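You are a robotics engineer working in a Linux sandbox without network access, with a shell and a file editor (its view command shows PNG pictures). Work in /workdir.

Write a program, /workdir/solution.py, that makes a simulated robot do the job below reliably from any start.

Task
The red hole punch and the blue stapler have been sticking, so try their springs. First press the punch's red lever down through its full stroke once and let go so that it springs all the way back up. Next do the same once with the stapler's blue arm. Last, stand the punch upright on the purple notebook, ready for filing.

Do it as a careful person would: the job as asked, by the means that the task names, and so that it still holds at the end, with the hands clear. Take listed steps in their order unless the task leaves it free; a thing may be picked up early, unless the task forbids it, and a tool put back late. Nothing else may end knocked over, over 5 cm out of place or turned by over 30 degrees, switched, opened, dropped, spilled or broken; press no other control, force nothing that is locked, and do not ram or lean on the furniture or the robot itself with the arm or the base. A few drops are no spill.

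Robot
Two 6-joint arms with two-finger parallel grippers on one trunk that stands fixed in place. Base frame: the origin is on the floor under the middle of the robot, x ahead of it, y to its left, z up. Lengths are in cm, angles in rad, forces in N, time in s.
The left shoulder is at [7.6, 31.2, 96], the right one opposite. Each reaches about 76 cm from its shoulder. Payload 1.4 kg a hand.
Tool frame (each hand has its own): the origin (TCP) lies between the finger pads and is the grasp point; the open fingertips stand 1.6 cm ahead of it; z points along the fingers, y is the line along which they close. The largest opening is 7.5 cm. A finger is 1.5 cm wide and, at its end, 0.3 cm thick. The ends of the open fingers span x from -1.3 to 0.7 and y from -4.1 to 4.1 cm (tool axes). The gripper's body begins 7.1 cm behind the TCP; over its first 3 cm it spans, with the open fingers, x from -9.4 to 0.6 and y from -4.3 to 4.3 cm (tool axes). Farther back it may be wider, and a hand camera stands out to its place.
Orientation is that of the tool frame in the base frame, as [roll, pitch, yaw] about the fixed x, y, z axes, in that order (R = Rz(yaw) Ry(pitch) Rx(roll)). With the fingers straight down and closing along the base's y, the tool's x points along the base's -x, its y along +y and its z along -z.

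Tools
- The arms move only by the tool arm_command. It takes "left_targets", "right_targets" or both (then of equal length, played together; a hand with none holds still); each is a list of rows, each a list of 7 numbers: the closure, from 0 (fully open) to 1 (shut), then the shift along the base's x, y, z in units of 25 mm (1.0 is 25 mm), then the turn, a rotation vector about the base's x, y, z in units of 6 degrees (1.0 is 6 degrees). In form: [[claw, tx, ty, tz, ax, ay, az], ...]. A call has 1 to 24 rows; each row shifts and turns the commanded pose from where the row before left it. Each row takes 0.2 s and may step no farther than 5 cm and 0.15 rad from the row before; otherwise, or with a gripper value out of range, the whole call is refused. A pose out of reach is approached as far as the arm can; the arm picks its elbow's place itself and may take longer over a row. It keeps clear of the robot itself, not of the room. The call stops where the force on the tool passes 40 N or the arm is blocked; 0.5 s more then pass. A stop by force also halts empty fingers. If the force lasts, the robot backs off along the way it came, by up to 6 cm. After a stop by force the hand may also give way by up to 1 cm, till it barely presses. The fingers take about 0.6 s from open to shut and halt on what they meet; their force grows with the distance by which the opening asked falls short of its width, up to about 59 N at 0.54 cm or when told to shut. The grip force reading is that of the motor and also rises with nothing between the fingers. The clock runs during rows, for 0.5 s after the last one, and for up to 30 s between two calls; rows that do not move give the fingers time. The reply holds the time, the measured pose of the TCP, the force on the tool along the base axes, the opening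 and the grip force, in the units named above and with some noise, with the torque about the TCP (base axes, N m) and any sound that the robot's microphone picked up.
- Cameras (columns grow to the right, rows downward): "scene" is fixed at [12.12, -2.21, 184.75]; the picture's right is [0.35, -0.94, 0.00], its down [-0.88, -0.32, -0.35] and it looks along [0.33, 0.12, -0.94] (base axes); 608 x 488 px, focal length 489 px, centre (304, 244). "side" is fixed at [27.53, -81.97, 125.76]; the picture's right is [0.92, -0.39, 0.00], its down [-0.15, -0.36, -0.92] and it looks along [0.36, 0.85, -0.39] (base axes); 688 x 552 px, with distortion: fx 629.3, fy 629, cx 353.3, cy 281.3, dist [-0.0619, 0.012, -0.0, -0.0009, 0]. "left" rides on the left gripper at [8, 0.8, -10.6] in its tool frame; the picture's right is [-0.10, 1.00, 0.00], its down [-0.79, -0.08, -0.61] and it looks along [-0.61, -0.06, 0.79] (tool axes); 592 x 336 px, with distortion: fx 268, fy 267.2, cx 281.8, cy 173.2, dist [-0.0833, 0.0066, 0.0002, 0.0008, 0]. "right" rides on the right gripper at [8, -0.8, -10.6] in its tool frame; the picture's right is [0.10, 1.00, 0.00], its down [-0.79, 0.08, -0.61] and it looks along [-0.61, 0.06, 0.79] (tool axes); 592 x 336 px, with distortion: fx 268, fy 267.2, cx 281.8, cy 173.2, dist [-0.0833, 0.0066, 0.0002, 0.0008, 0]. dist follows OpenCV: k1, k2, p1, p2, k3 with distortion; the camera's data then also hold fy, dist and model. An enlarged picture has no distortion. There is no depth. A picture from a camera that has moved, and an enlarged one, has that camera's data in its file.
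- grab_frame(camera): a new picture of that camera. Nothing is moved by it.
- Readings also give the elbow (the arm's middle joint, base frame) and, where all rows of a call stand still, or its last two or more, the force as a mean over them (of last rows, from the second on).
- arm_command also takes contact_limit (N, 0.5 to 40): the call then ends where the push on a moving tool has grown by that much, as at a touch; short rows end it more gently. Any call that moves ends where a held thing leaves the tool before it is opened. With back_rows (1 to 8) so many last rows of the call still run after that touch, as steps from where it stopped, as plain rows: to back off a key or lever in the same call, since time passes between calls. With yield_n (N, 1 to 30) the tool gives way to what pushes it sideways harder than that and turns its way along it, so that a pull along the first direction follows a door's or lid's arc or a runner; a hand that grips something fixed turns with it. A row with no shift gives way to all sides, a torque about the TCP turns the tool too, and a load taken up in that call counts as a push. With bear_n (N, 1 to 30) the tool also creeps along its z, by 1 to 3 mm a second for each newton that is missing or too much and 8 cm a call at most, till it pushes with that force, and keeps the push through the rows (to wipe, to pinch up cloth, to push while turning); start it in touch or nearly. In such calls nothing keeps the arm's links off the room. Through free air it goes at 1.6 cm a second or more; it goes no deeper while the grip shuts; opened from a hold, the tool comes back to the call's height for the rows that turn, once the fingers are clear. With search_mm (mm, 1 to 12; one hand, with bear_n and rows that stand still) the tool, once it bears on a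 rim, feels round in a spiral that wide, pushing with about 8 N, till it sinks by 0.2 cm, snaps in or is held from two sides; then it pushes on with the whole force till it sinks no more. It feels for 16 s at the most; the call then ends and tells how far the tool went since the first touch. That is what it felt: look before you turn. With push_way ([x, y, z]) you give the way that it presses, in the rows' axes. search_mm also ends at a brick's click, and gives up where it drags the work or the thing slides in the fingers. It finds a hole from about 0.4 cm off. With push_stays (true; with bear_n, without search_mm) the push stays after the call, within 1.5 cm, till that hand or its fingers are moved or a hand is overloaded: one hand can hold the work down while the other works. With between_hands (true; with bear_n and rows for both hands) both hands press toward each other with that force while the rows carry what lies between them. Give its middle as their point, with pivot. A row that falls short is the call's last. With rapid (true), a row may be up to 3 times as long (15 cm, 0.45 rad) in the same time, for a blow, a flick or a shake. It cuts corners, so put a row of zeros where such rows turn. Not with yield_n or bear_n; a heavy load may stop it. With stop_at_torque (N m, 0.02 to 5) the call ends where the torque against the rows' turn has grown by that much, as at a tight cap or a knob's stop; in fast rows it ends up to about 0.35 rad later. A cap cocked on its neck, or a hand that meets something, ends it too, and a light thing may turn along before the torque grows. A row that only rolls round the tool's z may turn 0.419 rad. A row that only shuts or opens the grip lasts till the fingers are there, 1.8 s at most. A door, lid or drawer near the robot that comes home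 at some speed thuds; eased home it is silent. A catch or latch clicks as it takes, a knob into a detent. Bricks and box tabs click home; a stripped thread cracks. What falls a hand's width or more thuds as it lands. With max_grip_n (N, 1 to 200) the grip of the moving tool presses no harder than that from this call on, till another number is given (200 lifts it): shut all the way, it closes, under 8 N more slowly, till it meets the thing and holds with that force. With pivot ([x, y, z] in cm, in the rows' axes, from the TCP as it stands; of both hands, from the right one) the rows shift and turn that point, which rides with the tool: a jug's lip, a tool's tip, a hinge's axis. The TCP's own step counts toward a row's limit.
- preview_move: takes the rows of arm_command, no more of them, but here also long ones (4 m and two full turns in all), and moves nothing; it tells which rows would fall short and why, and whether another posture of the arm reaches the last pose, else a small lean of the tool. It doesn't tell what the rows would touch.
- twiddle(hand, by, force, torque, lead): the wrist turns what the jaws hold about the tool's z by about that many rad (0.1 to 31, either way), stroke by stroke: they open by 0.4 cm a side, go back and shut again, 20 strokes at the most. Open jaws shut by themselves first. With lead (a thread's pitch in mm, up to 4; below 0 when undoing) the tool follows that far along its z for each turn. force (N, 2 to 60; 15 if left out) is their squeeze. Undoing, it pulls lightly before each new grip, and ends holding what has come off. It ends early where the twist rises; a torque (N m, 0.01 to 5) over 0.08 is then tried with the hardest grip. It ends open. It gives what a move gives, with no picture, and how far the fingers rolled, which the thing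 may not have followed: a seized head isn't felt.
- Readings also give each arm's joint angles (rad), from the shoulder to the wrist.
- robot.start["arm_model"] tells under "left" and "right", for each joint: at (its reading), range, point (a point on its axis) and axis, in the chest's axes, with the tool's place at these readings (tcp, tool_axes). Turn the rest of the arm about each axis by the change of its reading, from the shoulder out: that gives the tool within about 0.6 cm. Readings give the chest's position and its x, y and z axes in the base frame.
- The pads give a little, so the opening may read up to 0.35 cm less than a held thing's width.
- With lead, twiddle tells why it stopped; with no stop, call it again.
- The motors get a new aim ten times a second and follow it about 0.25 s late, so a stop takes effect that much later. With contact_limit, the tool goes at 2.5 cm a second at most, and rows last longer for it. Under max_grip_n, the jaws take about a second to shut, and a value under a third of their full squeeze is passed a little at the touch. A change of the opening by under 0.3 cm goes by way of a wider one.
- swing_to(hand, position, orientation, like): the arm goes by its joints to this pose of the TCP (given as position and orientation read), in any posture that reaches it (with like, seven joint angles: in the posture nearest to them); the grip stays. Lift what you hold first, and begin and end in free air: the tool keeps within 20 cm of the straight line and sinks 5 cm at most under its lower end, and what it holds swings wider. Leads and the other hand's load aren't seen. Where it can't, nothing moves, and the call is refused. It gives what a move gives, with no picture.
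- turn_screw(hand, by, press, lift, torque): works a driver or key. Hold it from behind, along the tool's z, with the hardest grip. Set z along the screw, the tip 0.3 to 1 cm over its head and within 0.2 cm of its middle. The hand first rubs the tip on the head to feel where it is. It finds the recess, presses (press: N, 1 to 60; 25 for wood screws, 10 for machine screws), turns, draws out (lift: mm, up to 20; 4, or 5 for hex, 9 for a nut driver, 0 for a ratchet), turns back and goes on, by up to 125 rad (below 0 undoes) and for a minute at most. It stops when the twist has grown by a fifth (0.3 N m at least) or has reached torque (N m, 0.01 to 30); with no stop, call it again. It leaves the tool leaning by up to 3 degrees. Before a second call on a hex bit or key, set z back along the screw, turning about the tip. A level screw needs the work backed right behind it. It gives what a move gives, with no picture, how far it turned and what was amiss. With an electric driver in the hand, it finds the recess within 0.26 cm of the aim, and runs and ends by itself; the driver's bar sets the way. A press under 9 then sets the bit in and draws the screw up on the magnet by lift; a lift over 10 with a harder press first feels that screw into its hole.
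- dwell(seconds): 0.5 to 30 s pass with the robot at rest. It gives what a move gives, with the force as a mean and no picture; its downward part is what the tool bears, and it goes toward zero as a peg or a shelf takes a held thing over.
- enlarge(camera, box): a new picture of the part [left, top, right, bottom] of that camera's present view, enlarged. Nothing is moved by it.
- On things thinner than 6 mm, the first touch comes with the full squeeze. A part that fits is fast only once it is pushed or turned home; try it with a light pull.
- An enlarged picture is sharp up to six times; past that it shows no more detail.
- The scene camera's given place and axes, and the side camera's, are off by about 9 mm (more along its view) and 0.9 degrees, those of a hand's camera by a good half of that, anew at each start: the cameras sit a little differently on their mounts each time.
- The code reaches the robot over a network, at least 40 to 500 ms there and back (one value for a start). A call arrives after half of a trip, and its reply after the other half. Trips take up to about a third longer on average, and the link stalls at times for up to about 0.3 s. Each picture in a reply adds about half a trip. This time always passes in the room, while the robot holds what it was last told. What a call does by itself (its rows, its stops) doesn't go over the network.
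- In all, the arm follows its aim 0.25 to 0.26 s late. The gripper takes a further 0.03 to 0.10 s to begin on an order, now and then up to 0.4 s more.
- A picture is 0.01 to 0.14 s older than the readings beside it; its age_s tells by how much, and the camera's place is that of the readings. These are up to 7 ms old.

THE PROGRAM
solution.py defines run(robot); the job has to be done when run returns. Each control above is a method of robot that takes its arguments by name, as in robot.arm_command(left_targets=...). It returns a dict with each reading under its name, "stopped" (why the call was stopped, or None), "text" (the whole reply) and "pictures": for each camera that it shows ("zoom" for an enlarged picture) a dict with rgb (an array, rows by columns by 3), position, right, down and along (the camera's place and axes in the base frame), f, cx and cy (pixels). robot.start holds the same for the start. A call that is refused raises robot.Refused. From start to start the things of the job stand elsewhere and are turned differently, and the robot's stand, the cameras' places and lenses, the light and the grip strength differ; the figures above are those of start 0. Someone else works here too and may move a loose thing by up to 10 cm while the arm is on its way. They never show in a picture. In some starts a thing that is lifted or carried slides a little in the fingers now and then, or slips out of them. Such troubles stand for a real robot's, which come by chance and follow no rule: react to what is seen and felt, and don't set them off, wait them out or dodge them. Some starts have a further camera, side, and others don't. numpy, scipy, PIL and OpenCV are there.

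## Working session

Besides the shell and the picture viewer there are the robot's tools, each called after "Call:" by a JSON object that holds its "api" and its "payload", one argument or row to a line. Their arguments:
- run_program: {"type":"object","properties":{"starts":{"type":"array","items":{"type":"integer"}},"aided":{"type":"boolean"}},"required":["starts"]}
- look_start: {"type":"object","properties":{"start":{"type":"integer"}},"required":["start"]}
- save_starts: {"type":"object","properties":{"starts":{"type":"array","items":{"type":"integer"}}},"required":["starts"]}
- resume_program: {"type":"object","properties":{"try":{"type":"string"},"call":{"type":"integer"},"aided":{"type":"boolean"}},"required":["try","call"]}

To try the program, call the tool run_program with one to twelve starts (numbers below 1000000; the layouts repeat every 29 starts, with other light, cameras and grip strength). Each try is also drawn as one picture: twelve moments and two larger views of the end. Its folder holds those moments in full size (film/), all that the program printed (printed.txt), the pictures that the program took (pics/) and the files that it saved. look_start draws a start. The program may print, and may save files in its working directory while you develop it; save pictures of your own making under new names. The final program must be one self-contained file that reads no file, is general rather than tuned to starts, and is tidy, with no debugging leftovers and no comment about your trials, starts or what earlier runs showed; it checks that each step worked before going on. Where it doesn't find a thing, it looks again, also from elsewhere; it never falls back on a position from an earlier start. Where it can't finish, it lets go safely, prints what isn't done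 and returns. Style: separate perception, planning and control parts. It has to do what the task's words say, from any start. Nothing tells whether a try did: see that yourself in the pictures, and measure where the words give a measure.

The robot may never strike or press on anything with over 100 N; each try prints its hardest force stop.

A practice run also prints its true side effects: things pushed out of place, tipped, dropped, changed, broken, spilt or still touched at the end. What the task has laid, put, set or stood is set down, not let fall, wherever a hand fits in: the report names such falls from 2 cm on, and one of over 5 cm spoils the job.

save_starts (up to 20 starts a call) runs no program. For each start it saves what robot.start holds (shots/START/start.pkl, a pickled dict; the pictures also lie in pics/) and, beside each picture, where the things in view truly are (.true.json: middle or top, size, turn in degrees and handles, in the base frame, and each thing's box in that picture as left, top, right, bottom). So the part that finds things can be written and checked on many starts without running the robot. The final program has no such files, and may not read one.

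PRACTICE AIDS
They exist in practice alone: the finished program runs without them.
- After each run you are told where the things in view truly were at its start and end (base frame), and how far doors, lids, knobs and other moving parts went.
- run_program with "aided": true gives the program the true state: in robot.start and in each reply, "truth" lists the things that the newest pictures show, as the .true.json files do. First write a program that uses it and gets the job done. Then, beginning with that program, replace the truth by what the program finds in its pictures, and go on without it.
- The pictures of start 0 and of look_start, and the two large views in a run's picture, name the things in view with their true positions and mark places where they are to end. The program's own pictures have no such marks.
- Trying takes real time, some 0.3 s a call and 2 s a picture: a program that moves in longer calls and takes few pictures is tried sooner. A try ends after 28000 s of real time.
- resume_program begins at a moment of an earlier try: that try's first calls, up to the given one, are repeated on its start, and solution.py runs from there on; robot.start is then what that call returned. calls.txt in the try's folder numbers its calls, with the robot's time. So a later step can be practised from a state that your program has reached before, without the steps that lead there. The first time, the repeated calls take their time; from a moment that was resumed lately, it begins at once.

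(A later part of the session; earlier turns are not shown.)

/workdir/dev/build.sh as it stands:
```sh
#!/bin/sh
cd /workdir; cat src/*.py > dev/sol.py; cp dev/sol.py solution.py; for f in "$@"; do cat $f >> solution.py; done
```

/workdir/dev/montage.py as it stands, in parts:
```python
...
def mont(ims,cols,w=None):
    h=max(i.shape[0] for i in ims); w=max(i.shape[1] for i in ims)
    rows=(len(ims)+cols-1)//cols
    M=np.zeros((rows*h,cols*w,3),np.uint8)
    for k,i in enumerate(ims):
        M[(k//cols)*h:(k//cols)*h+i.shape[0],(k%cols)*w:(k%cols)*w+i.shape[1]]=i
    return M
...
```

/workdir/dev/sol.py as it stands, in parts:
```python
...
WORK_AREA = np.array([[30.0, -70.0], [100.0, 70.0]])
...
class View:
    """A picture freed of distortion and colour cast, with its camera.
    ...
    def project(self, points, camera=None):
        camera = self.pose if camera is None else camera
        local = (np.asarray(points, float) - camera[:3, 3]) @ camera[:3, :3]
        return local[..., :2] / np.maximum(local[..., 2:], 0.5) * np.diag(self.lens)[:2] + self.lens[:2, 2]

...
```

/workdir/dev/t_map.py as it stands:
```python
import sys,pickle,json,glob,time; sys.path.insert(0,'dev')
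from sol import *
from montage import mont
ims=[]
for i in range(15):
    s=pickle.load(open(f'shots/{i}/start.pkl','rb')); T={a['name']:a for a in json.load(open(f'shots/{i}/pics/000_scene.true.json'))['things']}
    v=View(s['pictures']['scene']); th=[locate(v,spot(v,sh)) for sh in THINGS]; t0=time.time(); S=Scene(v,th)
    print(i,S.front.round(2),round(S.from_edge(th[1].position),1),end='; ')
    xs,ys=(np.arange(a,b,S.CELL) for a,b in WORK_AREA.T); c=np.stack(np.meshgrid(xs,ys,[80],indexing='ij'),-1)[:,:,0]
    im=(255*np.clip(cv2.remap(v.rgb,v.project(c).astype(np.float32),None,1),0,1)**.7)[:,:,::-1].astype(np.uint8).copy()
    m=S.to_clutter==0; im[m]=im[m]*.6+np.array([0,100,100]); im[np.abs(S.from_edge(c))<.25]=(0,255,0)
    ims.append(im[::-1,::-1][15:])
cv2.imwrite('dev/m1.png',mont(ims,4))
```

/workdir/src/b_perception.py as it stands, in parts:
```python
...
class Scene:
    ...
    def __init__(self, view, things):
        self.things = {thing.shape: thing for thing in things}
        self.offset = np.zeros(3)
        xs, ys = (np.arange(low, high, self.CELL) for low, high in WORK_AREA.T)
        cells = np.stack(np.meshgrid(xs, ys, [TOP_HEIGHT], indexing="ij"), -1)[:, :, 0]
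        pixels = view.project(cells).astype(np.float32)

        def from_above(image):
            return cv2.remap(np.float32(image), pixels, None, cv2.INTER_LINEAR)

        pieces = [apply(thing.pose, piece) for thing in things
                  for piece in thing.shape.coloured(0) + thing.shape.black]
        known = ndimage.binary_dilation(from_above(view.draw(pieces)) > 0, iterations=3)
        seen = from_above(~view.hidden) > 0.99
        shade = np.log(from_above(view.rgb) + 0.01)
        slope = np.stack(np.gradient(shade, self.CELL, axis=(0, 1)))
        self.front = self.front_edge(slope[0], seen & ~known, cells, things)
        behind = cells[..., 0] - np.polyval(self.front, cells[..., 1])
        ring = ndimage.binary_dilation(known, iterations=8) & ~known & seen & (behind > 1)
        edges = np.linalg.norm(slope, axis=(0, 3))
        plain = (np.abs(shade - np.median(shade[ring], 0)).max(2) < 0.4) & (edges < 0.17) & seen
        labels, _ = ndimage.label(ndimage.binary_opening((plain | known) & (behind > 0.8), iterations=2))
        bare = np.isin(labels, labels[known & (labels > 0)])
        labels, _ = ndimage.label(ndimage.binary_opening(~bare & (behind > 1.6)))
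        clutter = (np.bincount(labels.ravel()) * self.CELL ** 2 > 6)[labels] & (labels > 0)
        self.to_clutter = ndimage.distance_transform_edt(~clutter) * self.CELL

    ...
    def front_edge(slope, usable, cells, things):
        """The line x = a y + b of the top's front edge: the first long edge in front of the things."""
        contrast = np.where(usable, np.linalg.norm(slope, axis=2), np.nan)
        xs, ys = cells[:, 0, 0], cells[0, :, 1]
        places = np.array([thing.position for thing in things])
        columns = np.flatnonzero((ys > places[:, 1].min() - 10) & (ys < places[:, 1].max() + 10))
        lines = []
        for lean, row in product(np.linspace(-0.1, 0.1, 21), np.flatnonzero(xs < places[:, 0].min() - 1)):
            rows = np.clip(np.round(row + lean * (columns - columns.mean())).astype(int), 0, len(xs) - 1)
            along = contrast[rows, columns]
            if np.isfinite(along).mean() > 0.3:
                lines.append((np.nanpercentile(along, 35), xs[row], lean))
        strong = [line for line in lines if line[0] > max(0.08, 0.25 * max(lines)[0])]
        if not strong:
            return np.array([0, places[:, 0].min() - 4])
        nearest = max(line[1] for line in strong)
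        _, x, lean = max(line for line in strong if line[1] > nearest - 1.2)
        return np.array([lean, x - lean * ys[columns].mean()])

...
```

```bash
cd /workdir && cat dev/exp2.py dev/exp3.py dev/exp4.py dev/m.py dev/montage.py
```

```text
def press(robot,L,t,names):
    h=np.array(t['handles'][0]); piv=np.array(t['pivot']); ax=unit(t['axis'])
    az=np.arctan2(h[1]-30,h[0]-6)
    R=tool_R(az,np.radians(65))
    T=pose(R,h+[0,0,6]); T[:3,3]-=1.6*T[:3,2]
    L.swing(T); L.goto(T); L.shift([0,0,-4.5])
    ang=np.radians(np.linspace(0,t['shut_open'][1],9)); arc=np.array([piv+rot(ax,a)@(h-piv) for a in ang])[::-1]
    for i in range(18):
        tip=apply(L.T,[0,0,1.6]); want=np.array([np.interp(tip[2]-.3,arc[:,2],arc[:,k]) for k in (0,1)])
        L.shift([*(0.9*(want-tip[:2])),-.9],hold=2); show(L,str(i),names)
        if L.r['stopped'] or L.r['left_mean force'][2]>27: break
    zoom(robot,'side',h+[0,0,5],15); robot.grab_frame(camera='left')
    L.shift([0,0,15],hold=2); show(L,'up',names)
def run(robot):
    L=Arm(robot,'left'); t=truth(robot.start)
    L.grip(1.0)
    press(robot,L,t['hole punch lever'],['hole punch lever','hole punch'])
    press(robot,L,t['stapler arm'],['stapler arm','stapler'])
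    P=punch_pose(truth(robot.grab_frame(camera='scene'))['hole punch'])
    G=P@pose(tool_R(np.pi/2,np.radians(15),np.pi/2),[0,-3.7,6.9])
    names=['hole punch lever','hole punch']
    L.grip(.45)
    pre=G@pose(np.eye(3),[0,0,-6]); up=pre.copy(); up[2,3]+=10
    log(L.kin.ik(G))
    L.swing(up); L.goto(pre,2); show(L,'pre',names); log(L.err(pre))
    robot.grab_frame(camera='left'); zoom(robot,'side',pre[:3,3]-8*pre[:3,2],18); zoom(robot,'scene',pre[:3,3]-8*pre[:3,2],18)
    L.goto(G,2); show(L,'in',names);log(L.err(G))
    robot.grab_frame(camera='left')
    L.grip(1.0,5); show(L,'grip',names)
    robot.grab_frame(camera='left'); zoom(robot,'side',G[:3,3],12)
    L.shift([0,0,6],hold=2); show(L,'lift',names)
    robot.grab_frame(camera='left'); zoom(robot,'side',G[:3,3]+[0,0,3],12)
    L.r=robot.dwell(seconds=5); show(L,'dwell',names)
    L.shift([0,0,-6.5],hold=2); show(L,'down',names)
    L.grip(.45); L.shift(-6*G[:3,2]); show(L,'out',names)
def pinch(delta,mis,roll):
    sl=np.radians(15); n=np.array([0,np.sin(sl),np.cos(sl)])
    z=np.array([-np.sin(delta),np.cos(delta),0]); z[2]=-z[1]*np.tan(sl); z=unit(z)
    x=np.cross(n,z); R=rot(x,mis)@np.c_[x,n,z]
    R=R@rot([0,0,1],roll)
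    a=abs(np.degrees(delta)); px=np.sign(delta)*np.interp(a,[0,20,45,90],[0,2,3.6,4]); py=np.interp(a,[0,45,90,135],[-3.5,-3.2,-2.4,-2.6])
    return pose(R,[px,py,6.75-(py+3.5)*np.tan(sl)])
def run(robot):
    L=Arm(robot,'left'); names=['hole punch lever','hole punch']
    y0=truth(robot.start)['hole punch']['yaw']
    d,mis={137:(135,30),10:(-90,10),169:(120,20)}[round(y0)]
    L.grip(.45)
    for k in range(2):
        P=punch_pose(truth(robot.grab_frame(camera='scene'))['hole punch'])
        G=max([P@pinch(np.radians(d),np.radians(mis),r) for r in(0,np.pi)],key=lambda G:L.kin.margin(L.kin.ik(G))+.5*(G[:3,0]@P[:3,1]<0))
        pre=G@pose(np.eye(3),[0,0,-5]); up=pre.copy(); up[2,3]+=10
        log(L.kin.ik(G))
        if k==0: L.swing(up)
        else: L.goto(up)
    L.goto(pre,2); show(L,'pre',names)
    robot.grab_frame(camera='left')
    L.goto(G,2); show(L,'in',names)
    robot.grab_frame(camera='left')
    L.grip(1.0,8,max_grip_n=12); show(L,'grip',names)
    f=unit([*G[:2,2],0])
    for i in range(5):
        L.shift(np.array([0,0,1.6])+f*mis/45*(i<4)); show(L,'lift',names)
    L.grip(1.0,4,max_grip_n=200); show(L,'grip',names)
    robot.grab_frame(camera='left'); zoom(robot,'side',G[:3,3]+[0,0,3],12)
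    c=np.array(truth(L.r)['hole punch']['centre']); sg=np.sign(d)
    Rz=rot([0,0,1],sg*np.radians(50)); T=L.T; T2=pose(Rz@T[:3,:3],c+Rz@(T[:3,3]-c)+[0,0,1]); log(L.kin.ik(T2))
    L.goto(T2); show(L,'turn',names)
    L.r=robot.dwell(seconds=5); show(L,'dwell',names)
    f=unit([*L.T[:2,2],0])
    L.grip(1.0,4,max_grip_n=12)
    for i in range(8):
        L.shift(np.array([0,0,-1.3]),hold=2); show(L,'down',names)
        if L.T[2,3]<G[2,3]+.4 or L.r['left_mean force'][2]>4: break
    for c in np.linspace(.88,.45,6):
        L.claw=c; L.goto(pose(L.T[:3,:3],[*L.T[:2,3],G[2,3]]),n=2,hold=2); show(L,'open',names)
    L.shift(-6*L.T[:3,2]); show(L,'out',names)
def run(robot):
    L=Arm(robot,'left'); names=['hole punch lever','hole punch']
    L.grip(1.0)
    tip=np.array([-.3,0,1.6])
    def place(p,R): return pose(R,p-R@tip)
    y0=truth(robot.start)['hole punch']['yaw']
    plan={137:[((5.75,3.8),(-1,0)),((-4.4,5.25),(0,-1))],10:[((-5.75,3.8),(1,0)),((4.4,5.25),(0,-1))],169:[((-4.4,5.25),(0,-1))]}[round(y0)]
    for k,(c,d) in enumerate(plan):
        for tr in range(2):
            P=punch_pose(truth(L.r)['hole punch']); cw=apply(P,[*c,1.2]); dw=P[:3,:3]@[*d,0]
            az=np.arctan2(cw[1]-30,cw[0]-6)
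            for sl in range(75,30,-5):
                R=tool_R(az,np.radians(sl))
                if L.kin.margin(L.kin.ik(place(cw+6*dw+[0,0,3],R)))>.3 and L.kin.margin(L.kin.ik(place(cw+[0,0,9],R)))>.3: break
            T=place(cw-2.5*dw+[0,0,7],R)
            if k==0 and tr==0: L.swing(T)
            else: L.goto(T)
        log('slope',sl); L.goto(place(cw-2.5*dw,R),2); show(L,'down',names)
        for i in range(9):
            L.goto(place(cw+dw*(i-1),R)); show(L,'push',names)
        L.shift(-2*dw); L.shift([0,0,12]); show(L,'up',names)
import sys,cv2
sys.path.insert(0,'/workdir/dev')
from montage import mont
out=sys.argv[1]; cols=int(sys.argv[2]); sc=float(sys.argv[3])
ims=[]
for f in sys.argv[4:]:
    im=cv2.imread(f)
    im=cv2.resize(im,None,fx=sc,fy=sc,interpolation=cv2.INTER_AREA if sc<1 else cv2.INTER_CUBIC)
    im=(255*(im/255.)**0.7).astype('uint8')
    cv2.putText(im,f.split('/')[-1][:-4],(3,14),0,0.5,(0,255,255),1)
    ims.append(im)
cv2.imwrite(out,mont(ims,cols))
import pickle,sys,numpy as np,cv2
def mont(ims,cols,w=None):
    h=max(i.shape[0] for i in ims); w=max(i.shape[1] for i in ims)
    rows=(len(ims)+cols-1)//cols
    M=np.zeros((rows*h,cols*w,3),np.uint8)
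    for k,i in enumerate(ims):
        M[(k//cols)*h:(k//cols)*h+i.shape[0],(k%cols)*w:(k%cols)*w+i.shape[1]]=i
    return M
if __name__=='__main__':
    cam=sys.argv[1]; out=sys.argv[2]; ims=[]
    for s in sys.argv[3:]:
        d=pickle.load(open(f'shots/{s}/start.pkl','rb'))
        if cam not in d['pictures']: continue
        im=np.ascontiguousarray(np.asarray(d['pictures'][cam]['rgb'])[:,:,::-1])
        cv2.putText(im,s,(5,25),0,0.9,(0,255,255),2)
        ims.append(im)
    cv2.imwrite(out,mont(ims,3))
```

View /workdir/start0/pics/000_scene.png

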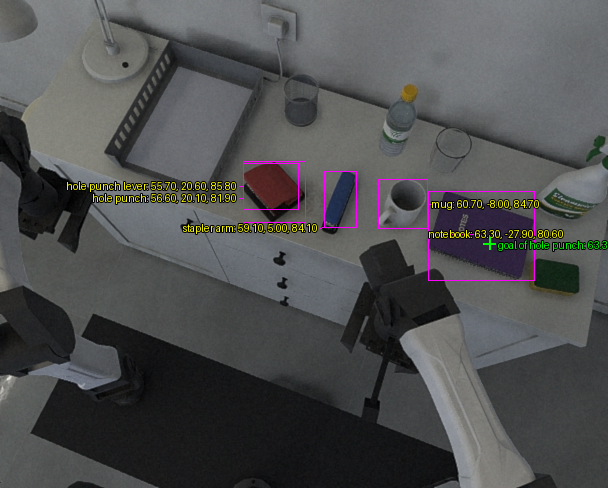

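View /workdir/start0/pics/000_side.png

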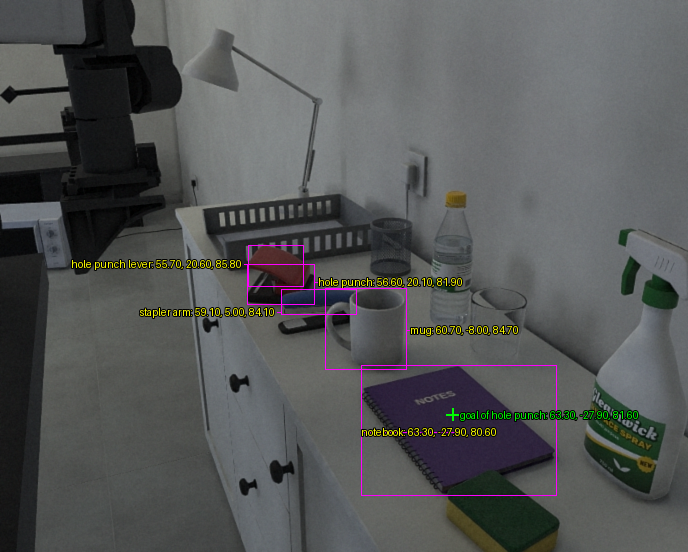

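```bash
cd /workdir && cat > dev/t_edge.py <<'EOF'
import sys,pickle,json,glob,time; sys.path.insert(0,'dev')
from sol import *
from montage import mont
ims=[]
for i in (0,4,6,10,2,13):
    s=pickle.load(open(f'shots/{i}/start.pkl','rb'))
    v=View(s['pictures']['scene'])
    xs,ys=(np.arange(a,b,.4) for a,b in WORK_AREA.T); c=np.stack(np.meshgrid(xs,ys,[80],indexing='ij'),-1)[:,:,0]
    rgb=cv2.remap(v.rgb,v.project(c).astype(np.float32),None,1)
    im=(255*np.clip(rgb,0,1)**.7)[:,:,::-1].astype(np.uint8).copy()
    shade=np.log(rgb+.01); sl=np.stack(np.gradient(shade,.4,axis=(0,1))); e=np.linalg.norm(sl,axis=(0,3))
    E=cv2.applyColorMap((np.clip(e/.6,0,1)*255).astype(np.uint8),cv2.COLORMAP_JET)
    ims+= [im[::-1,::-1][15:],E[::-1,::-1][15:]]
cv2.imwrite('dev/m1.png',mont(ims,4))
EOF
python3 dev/t_edge.py; ls runs/005_start13/pics runs/006_start2/pics runs/006_start1/pics | grep png
```

```text
000_left.png
000_right.png
000_scene.png
000_side.png
025_zoom.png
026_left.png
047_zoom.png
048_left.png
051_scene.png
057_left.png
058_zoom.png
059_zoom.png
062_left.png
064_left.png
065_zoom.png
068_left.png
069_zoom.png
000_left.png
000_right.png
000_scene.png
000_side.png
002_scene.png
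004_scene.png
008_left.png
012_left.png
021_left.png
022_zoom.png
000_left.png
000_right.png
000_scene.png
000_side.png
002_scene.png
004_scene.png
008_left.png
012_left.png
021_left.png
022_zoom.png
```

View /workdir/dev/m1.png

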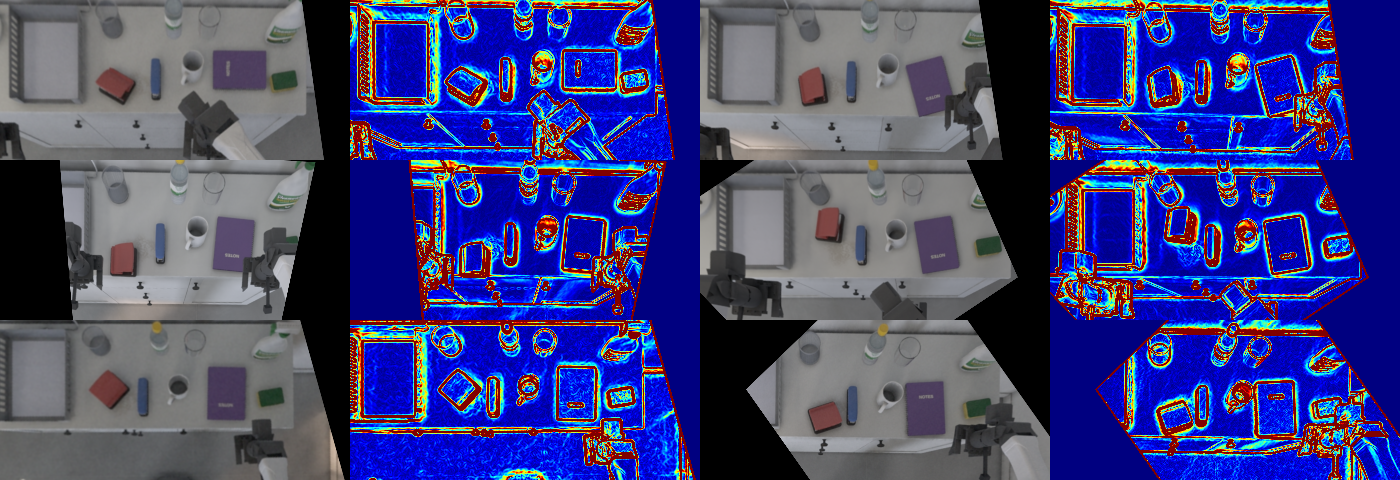

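```bash
cd /workdir && python3 - <<'EOF'
p='src/b_perception.py'; s=open(p).read()
s=s.replace("(edges < 0.17)","(edges < 0.34)")
s=s.replace("if line[0] > max(0.08, 0.25 * max(lines)[0])]","if line[0] > 0.11]")
open(p,'w').write(s)
EOF
sh dev/build.sh; python3 dev/t_map.py
```

```text
0 [ 0.  34.8] 26.4; 1 [2.00e-02 4.64e+01] 12.5; 2 [-3.000e-02  4.967e+01] 13.3; 3 [1.000e-02 4.596e+01] 12.5; 4 [3.000e-02 4.757e+01] 12.3; 5 [ 0.  51.2] 12.5; 6 [ 0.  47.6] 11.9; 7 [ 0.  51.2] 12.2; 8 [ 0.  47.2] 12.5; 9 [ 0.  51.2] 12.4; 10 [-1.000e-02  4.636e+01] 12.8; 11 [ 0.  50.4] 12.6; 12 [ 0.  46.8] 13.0; 13 [1.00e-02 4.68e+01] 12.1; 14 [-1.000e-02  4.604e+01] 12.0; 
```

View /workdir/dev/m1.png

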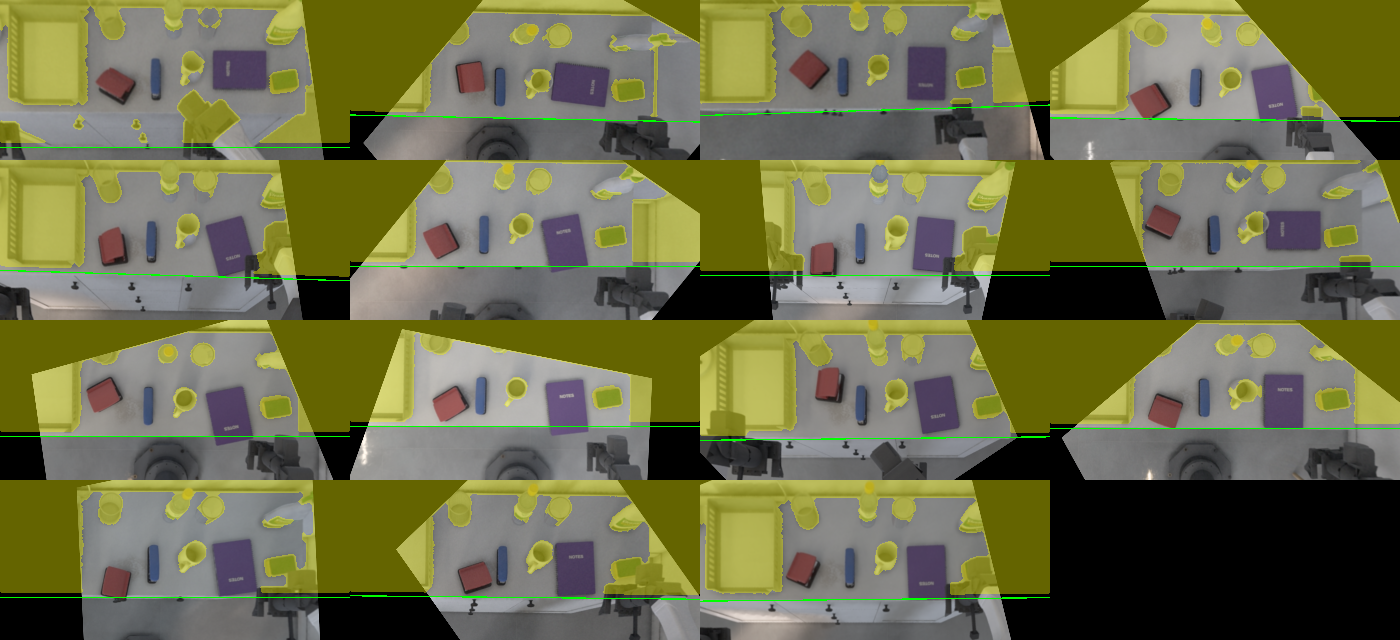

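```bash
cd /workdir && cat runs/005_start13/log.txt | cut -c1-150; python3 dev/m.py dev/m1.png 3 0.75 runs/005_start13/pics/{026_left,048_left,057_left,062_left,068_left}.png runs/005_start13/pics/069_zoom.png; python3 -c "
import pickle;s=pickle.load(open('shots/6/start.pkl','rb'));print(s.keys());print(s['arm_model']['left'])"
```

```text
0 p [50.1  19.67 89.54] F [ 1.1 -0.3  1.9] w 0.0  -0.0 ([59.3, 27.4, 81.9], -63.0, 0)
1 p [50.28 19.65 88.67] F [-0.2 -0.5  2. ] w 0.0  -0.0 ([59.3, 27.4, 81.9], -63.0, 0)
2 p [49.97 19.66 87.72] F [ 1.1 -0.3  1.6] w 0.0  -0.0 ([59.3, 27.4, 81.9], -63.0, 0)
3 p [49.75 19.53 86.69] F [2.  0.3 1.6] w 0.0  -0.0 ([59.3, 27.4, 81.9], -63.0, 0)
4 p [49.36 19.59 85.84] F [1.8 0.2 1.6] w 0.0  -0.0 ([59.3, 27.4, 81.9], -63.0, 0)
5 p [49.49 19.35 85.01] F [0.6 0.7 1.7] w 0.0  -0.0 ([59.3, 27.4, 81.9], -63.0, 0)
6 p [49.37 19.41 84.08] F [-0.2  0.7  2.2] w 0.0  -0.0 ([59.3, 27.4, 81.9], -63.0, 0)
7 p [49.31 19.39 83.29] F [0.  0.6 2.3] w 0.0  -0.0 ([59.3, 27.4, 81.9], -63.0, 0)
8 p [49.25 19.4  82.28] F [0.  0.4 2.2] w 0.0  -0.0 ([59.3, 27.4, 81.9], -63.0, 0)
9 p [49.48 19.33 81.43] F [-1.1  0.8  2.1] w 0.0  -0.0 ([59.3, 27.4, 81.9], -63.0, 0)
10 p [49.48 19.35 81.4 ] F [-0.8  0.6  7.7] w 0.0  -0.0 ([59.3, 27.4, 81.9], -63.0, 0)
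11 p [49.49 19.39 81.39] F [-0.5  0.7 11.6] w 0.0  -0.0 ([59.3, 27.4, 81.9], -63.0, 0)
12 p [49.47 19.37 81.35] F [-2.7  0.8 16.2] w 0.0  -0.0 ([59.3, 27.4, 81.9], -63.0, 0)
13 p [49.47 19.43 81.29] F [-5.6  1.1 20.4] w 0.0  -0.0 ([59.3, 27.4, 81.9], -63.0, 0)
14 p [49.46 19.4  81.25] F [-9.5  2.8 24.7] w 0.0  -0.0 ([59.3, 27.4, 81.9], -63.0, 0)
15 p [49.43 19.35 81.19] F [-11.    3.2  29.2] w 0.0  -0.0 ([59.3, 27.4, 81.9], -63.0, 0)
up p [48.53 19.63 89.68] F [-0.7  0.3 -3. ] w 0.0  -0.0 ([59.3, 27.4, 81.9], -63.0, 0)
0 p [54.37 10.21 87.98] F [ 3.2 -1.6  2. ] w 0.0  -0.0 ([59.0, 10.0, 81.6], 0.0, 0)
1 p [54.34 10.3  87.35] F [-0.9  0.3  2.7] w 0.0  0.2 ([59.0, 10.0, 81.6], 0.0, 0)
2 p [54.2  10.32 86.76] F [-1.6  0.1  3.5] w 0.0  3.3 ([59.0, 10.0, 81.6], 0.0, 0)
3 p [54.09 10.28 86.26] F [-0.9  0.3  4.9] w 0.0  5.7 ([59.0, 10.0, 81.6], 0.0, 0)
4 p [53.98 10.27 85.73] F [-4.1  1.5  5.7] w 0.0  8.5 ([59.0, 10.0, 81.6], 0.0, 0)
5 p [53.98 10.25 85.59] F [-2.4  1.3  9.7] w 0.0  9.0 ([59.0, 10.0, 81.6], 0.0, 0)
6 p [54.03 10.3  85.53] F [-3.6  1.4 13.1] w 0.0  9.0 ([59.0, 10.0, 81.6], 0.0, 0)
7 p [54.01 10.26 85.5 ] F [-1.7  0.8 16.7] w 0.0  9.0 ([59.1, 10.0, 81.6], 0.0, 0)
8 p [54.   10.22 85.45] F [-3.5  1.6 19.4] w 0.0  9.0 ([59.1, 10.0, 81.6], 0.0, 0)
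9 p [54.06 10.25 85.41] F [-6.6  2.7 22. ] w 0.0  9.0 ([59.1, 10.0, 81.6], 0.0, 0)
10 p [54.08 10.22 85.37] F [-7.6  3.1 24.4] w 0.0  9.0 ([59.1, 9.9, 81.6], 0.0, 0)
11 p [54.08 10.22 85.32] F [-10.    4.1  26.7] w 0.0  9.0 ([59.2, 9.9, 81.6], 0.0, 0)
12 p [54.06 10.23 85.05] F [-11.2   4.5  28.7] w 0.0  9.0 ([59.2, 9.9, 81.6], 0.0, 0)
up p [53.86 10.46 90.86] F [-0.7  0.7 -2.1] w 0.0  -0.0 ([59.2, 9.9, 81.6], 0.0, 0)
[ 0.39  0.76  2.05 -0.84  2.39 -1.28]
pre p [50.62 23.03 88.39] F [-1.   0.9  1.9] w 4.13  -0.0 ([59.3, 27.4, 81.9], -63.0, 0)
(array([0.22, 0.06, 0.06]), array([-0.01, -0.  , -0.  ]))
in p [56.08 25.72 86.93] F [-3.6  0.8  2.8] w 4.13  -0.0 ([59.3, 27.4, 81.9], -63.0, 0)
(array([-0.08,  0.  , -0.03]), array([ 0., -0.,  0.]))
grip p [56.06 25.76 86.89] F [-2.9  0.5  1.9] w 0.94  0.1 ([59.4, 27.4, 82.2], -61.0, 3)
lift p [55.54 25.78 89.82] F [ 3.1 -1.3 -6.8] w 0.94  -0.0 ([58.5, 27.4, 84.7], -62.0, 3)
dwell p [55.52 25.79 89.82] F [ 2.4 -1.  -5.7] w 0.94  -0.0 ([58.5, 27.4, 84.7], -62.0, 4)
down p [56.   25.8  86.73] F [-5.8  0.1  5. ] w 0.94  0.5 ([59.3, 27.5, 82.0], -61.0, 2)
out p [51.31 23.16 87.21] F [ 2.5  0.  -4.5] w 4.13  -0.0 ([59.3, 27.4, 81.9], -62.0, 0)
dict_keys(['stopped', 'text', 'clock', 'left_position', 'left_orientation', 'left_wrist_force', 'left_torque', 'left_gripper_width', 'left_finger_force', 'left_joint angles', 'left_elbow', 'right_position', 'right_orientation', 'right_wrist_force', 'right_torque', 'right_gripper_width', 'right_finger_force', 'right_joint angles', 'right_elbow', 'chest position', 'chest axes', 'pictures', 'arm_model'])
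{'at': [-0.00541, 0.46757, 0.0, 1.62647, 1.04353, 1.57848, -0.00506], 'range': [[-2.58309, 3.01942], [-1.53589, 2.05949], [0.0, 0.0], [0.03491, 3.05433], [-1.53589, 1.53589], [0.03491, 3.10669], [-2.05949, 2.05949]], 'point': [[6.0, 30.0, -4.09], [8.0, 30.01, 0.0], [8.0, 30.01, 0.0], [19.9, 30.07, 23.57], [44.12, 30.21, 16.53], [48.1, 30.23, 9.14], [44.16, 30.24, 5.6]], 'axis': [[0.0, 0.0, -1.0], [-0.0055, 1.0, 0.0], [0.0, 0.0, 0.0], [-0.0055, 1.0, 0.0], [-0.0055, 1.0, 0.0], [1.0, 0.0055, 0.0042], [-0.0042, -0.0076, 1.0]], 'slides': [False, False, False, False, False, False, False], 'tcp': [39.82, 30.33, -7.52], 'tool_axes': [[-1.0, -0.0004, -0.0042], [-0.0004, 1.0, 0.0076], [0.0042, 0.0076, -1.0]]}
```

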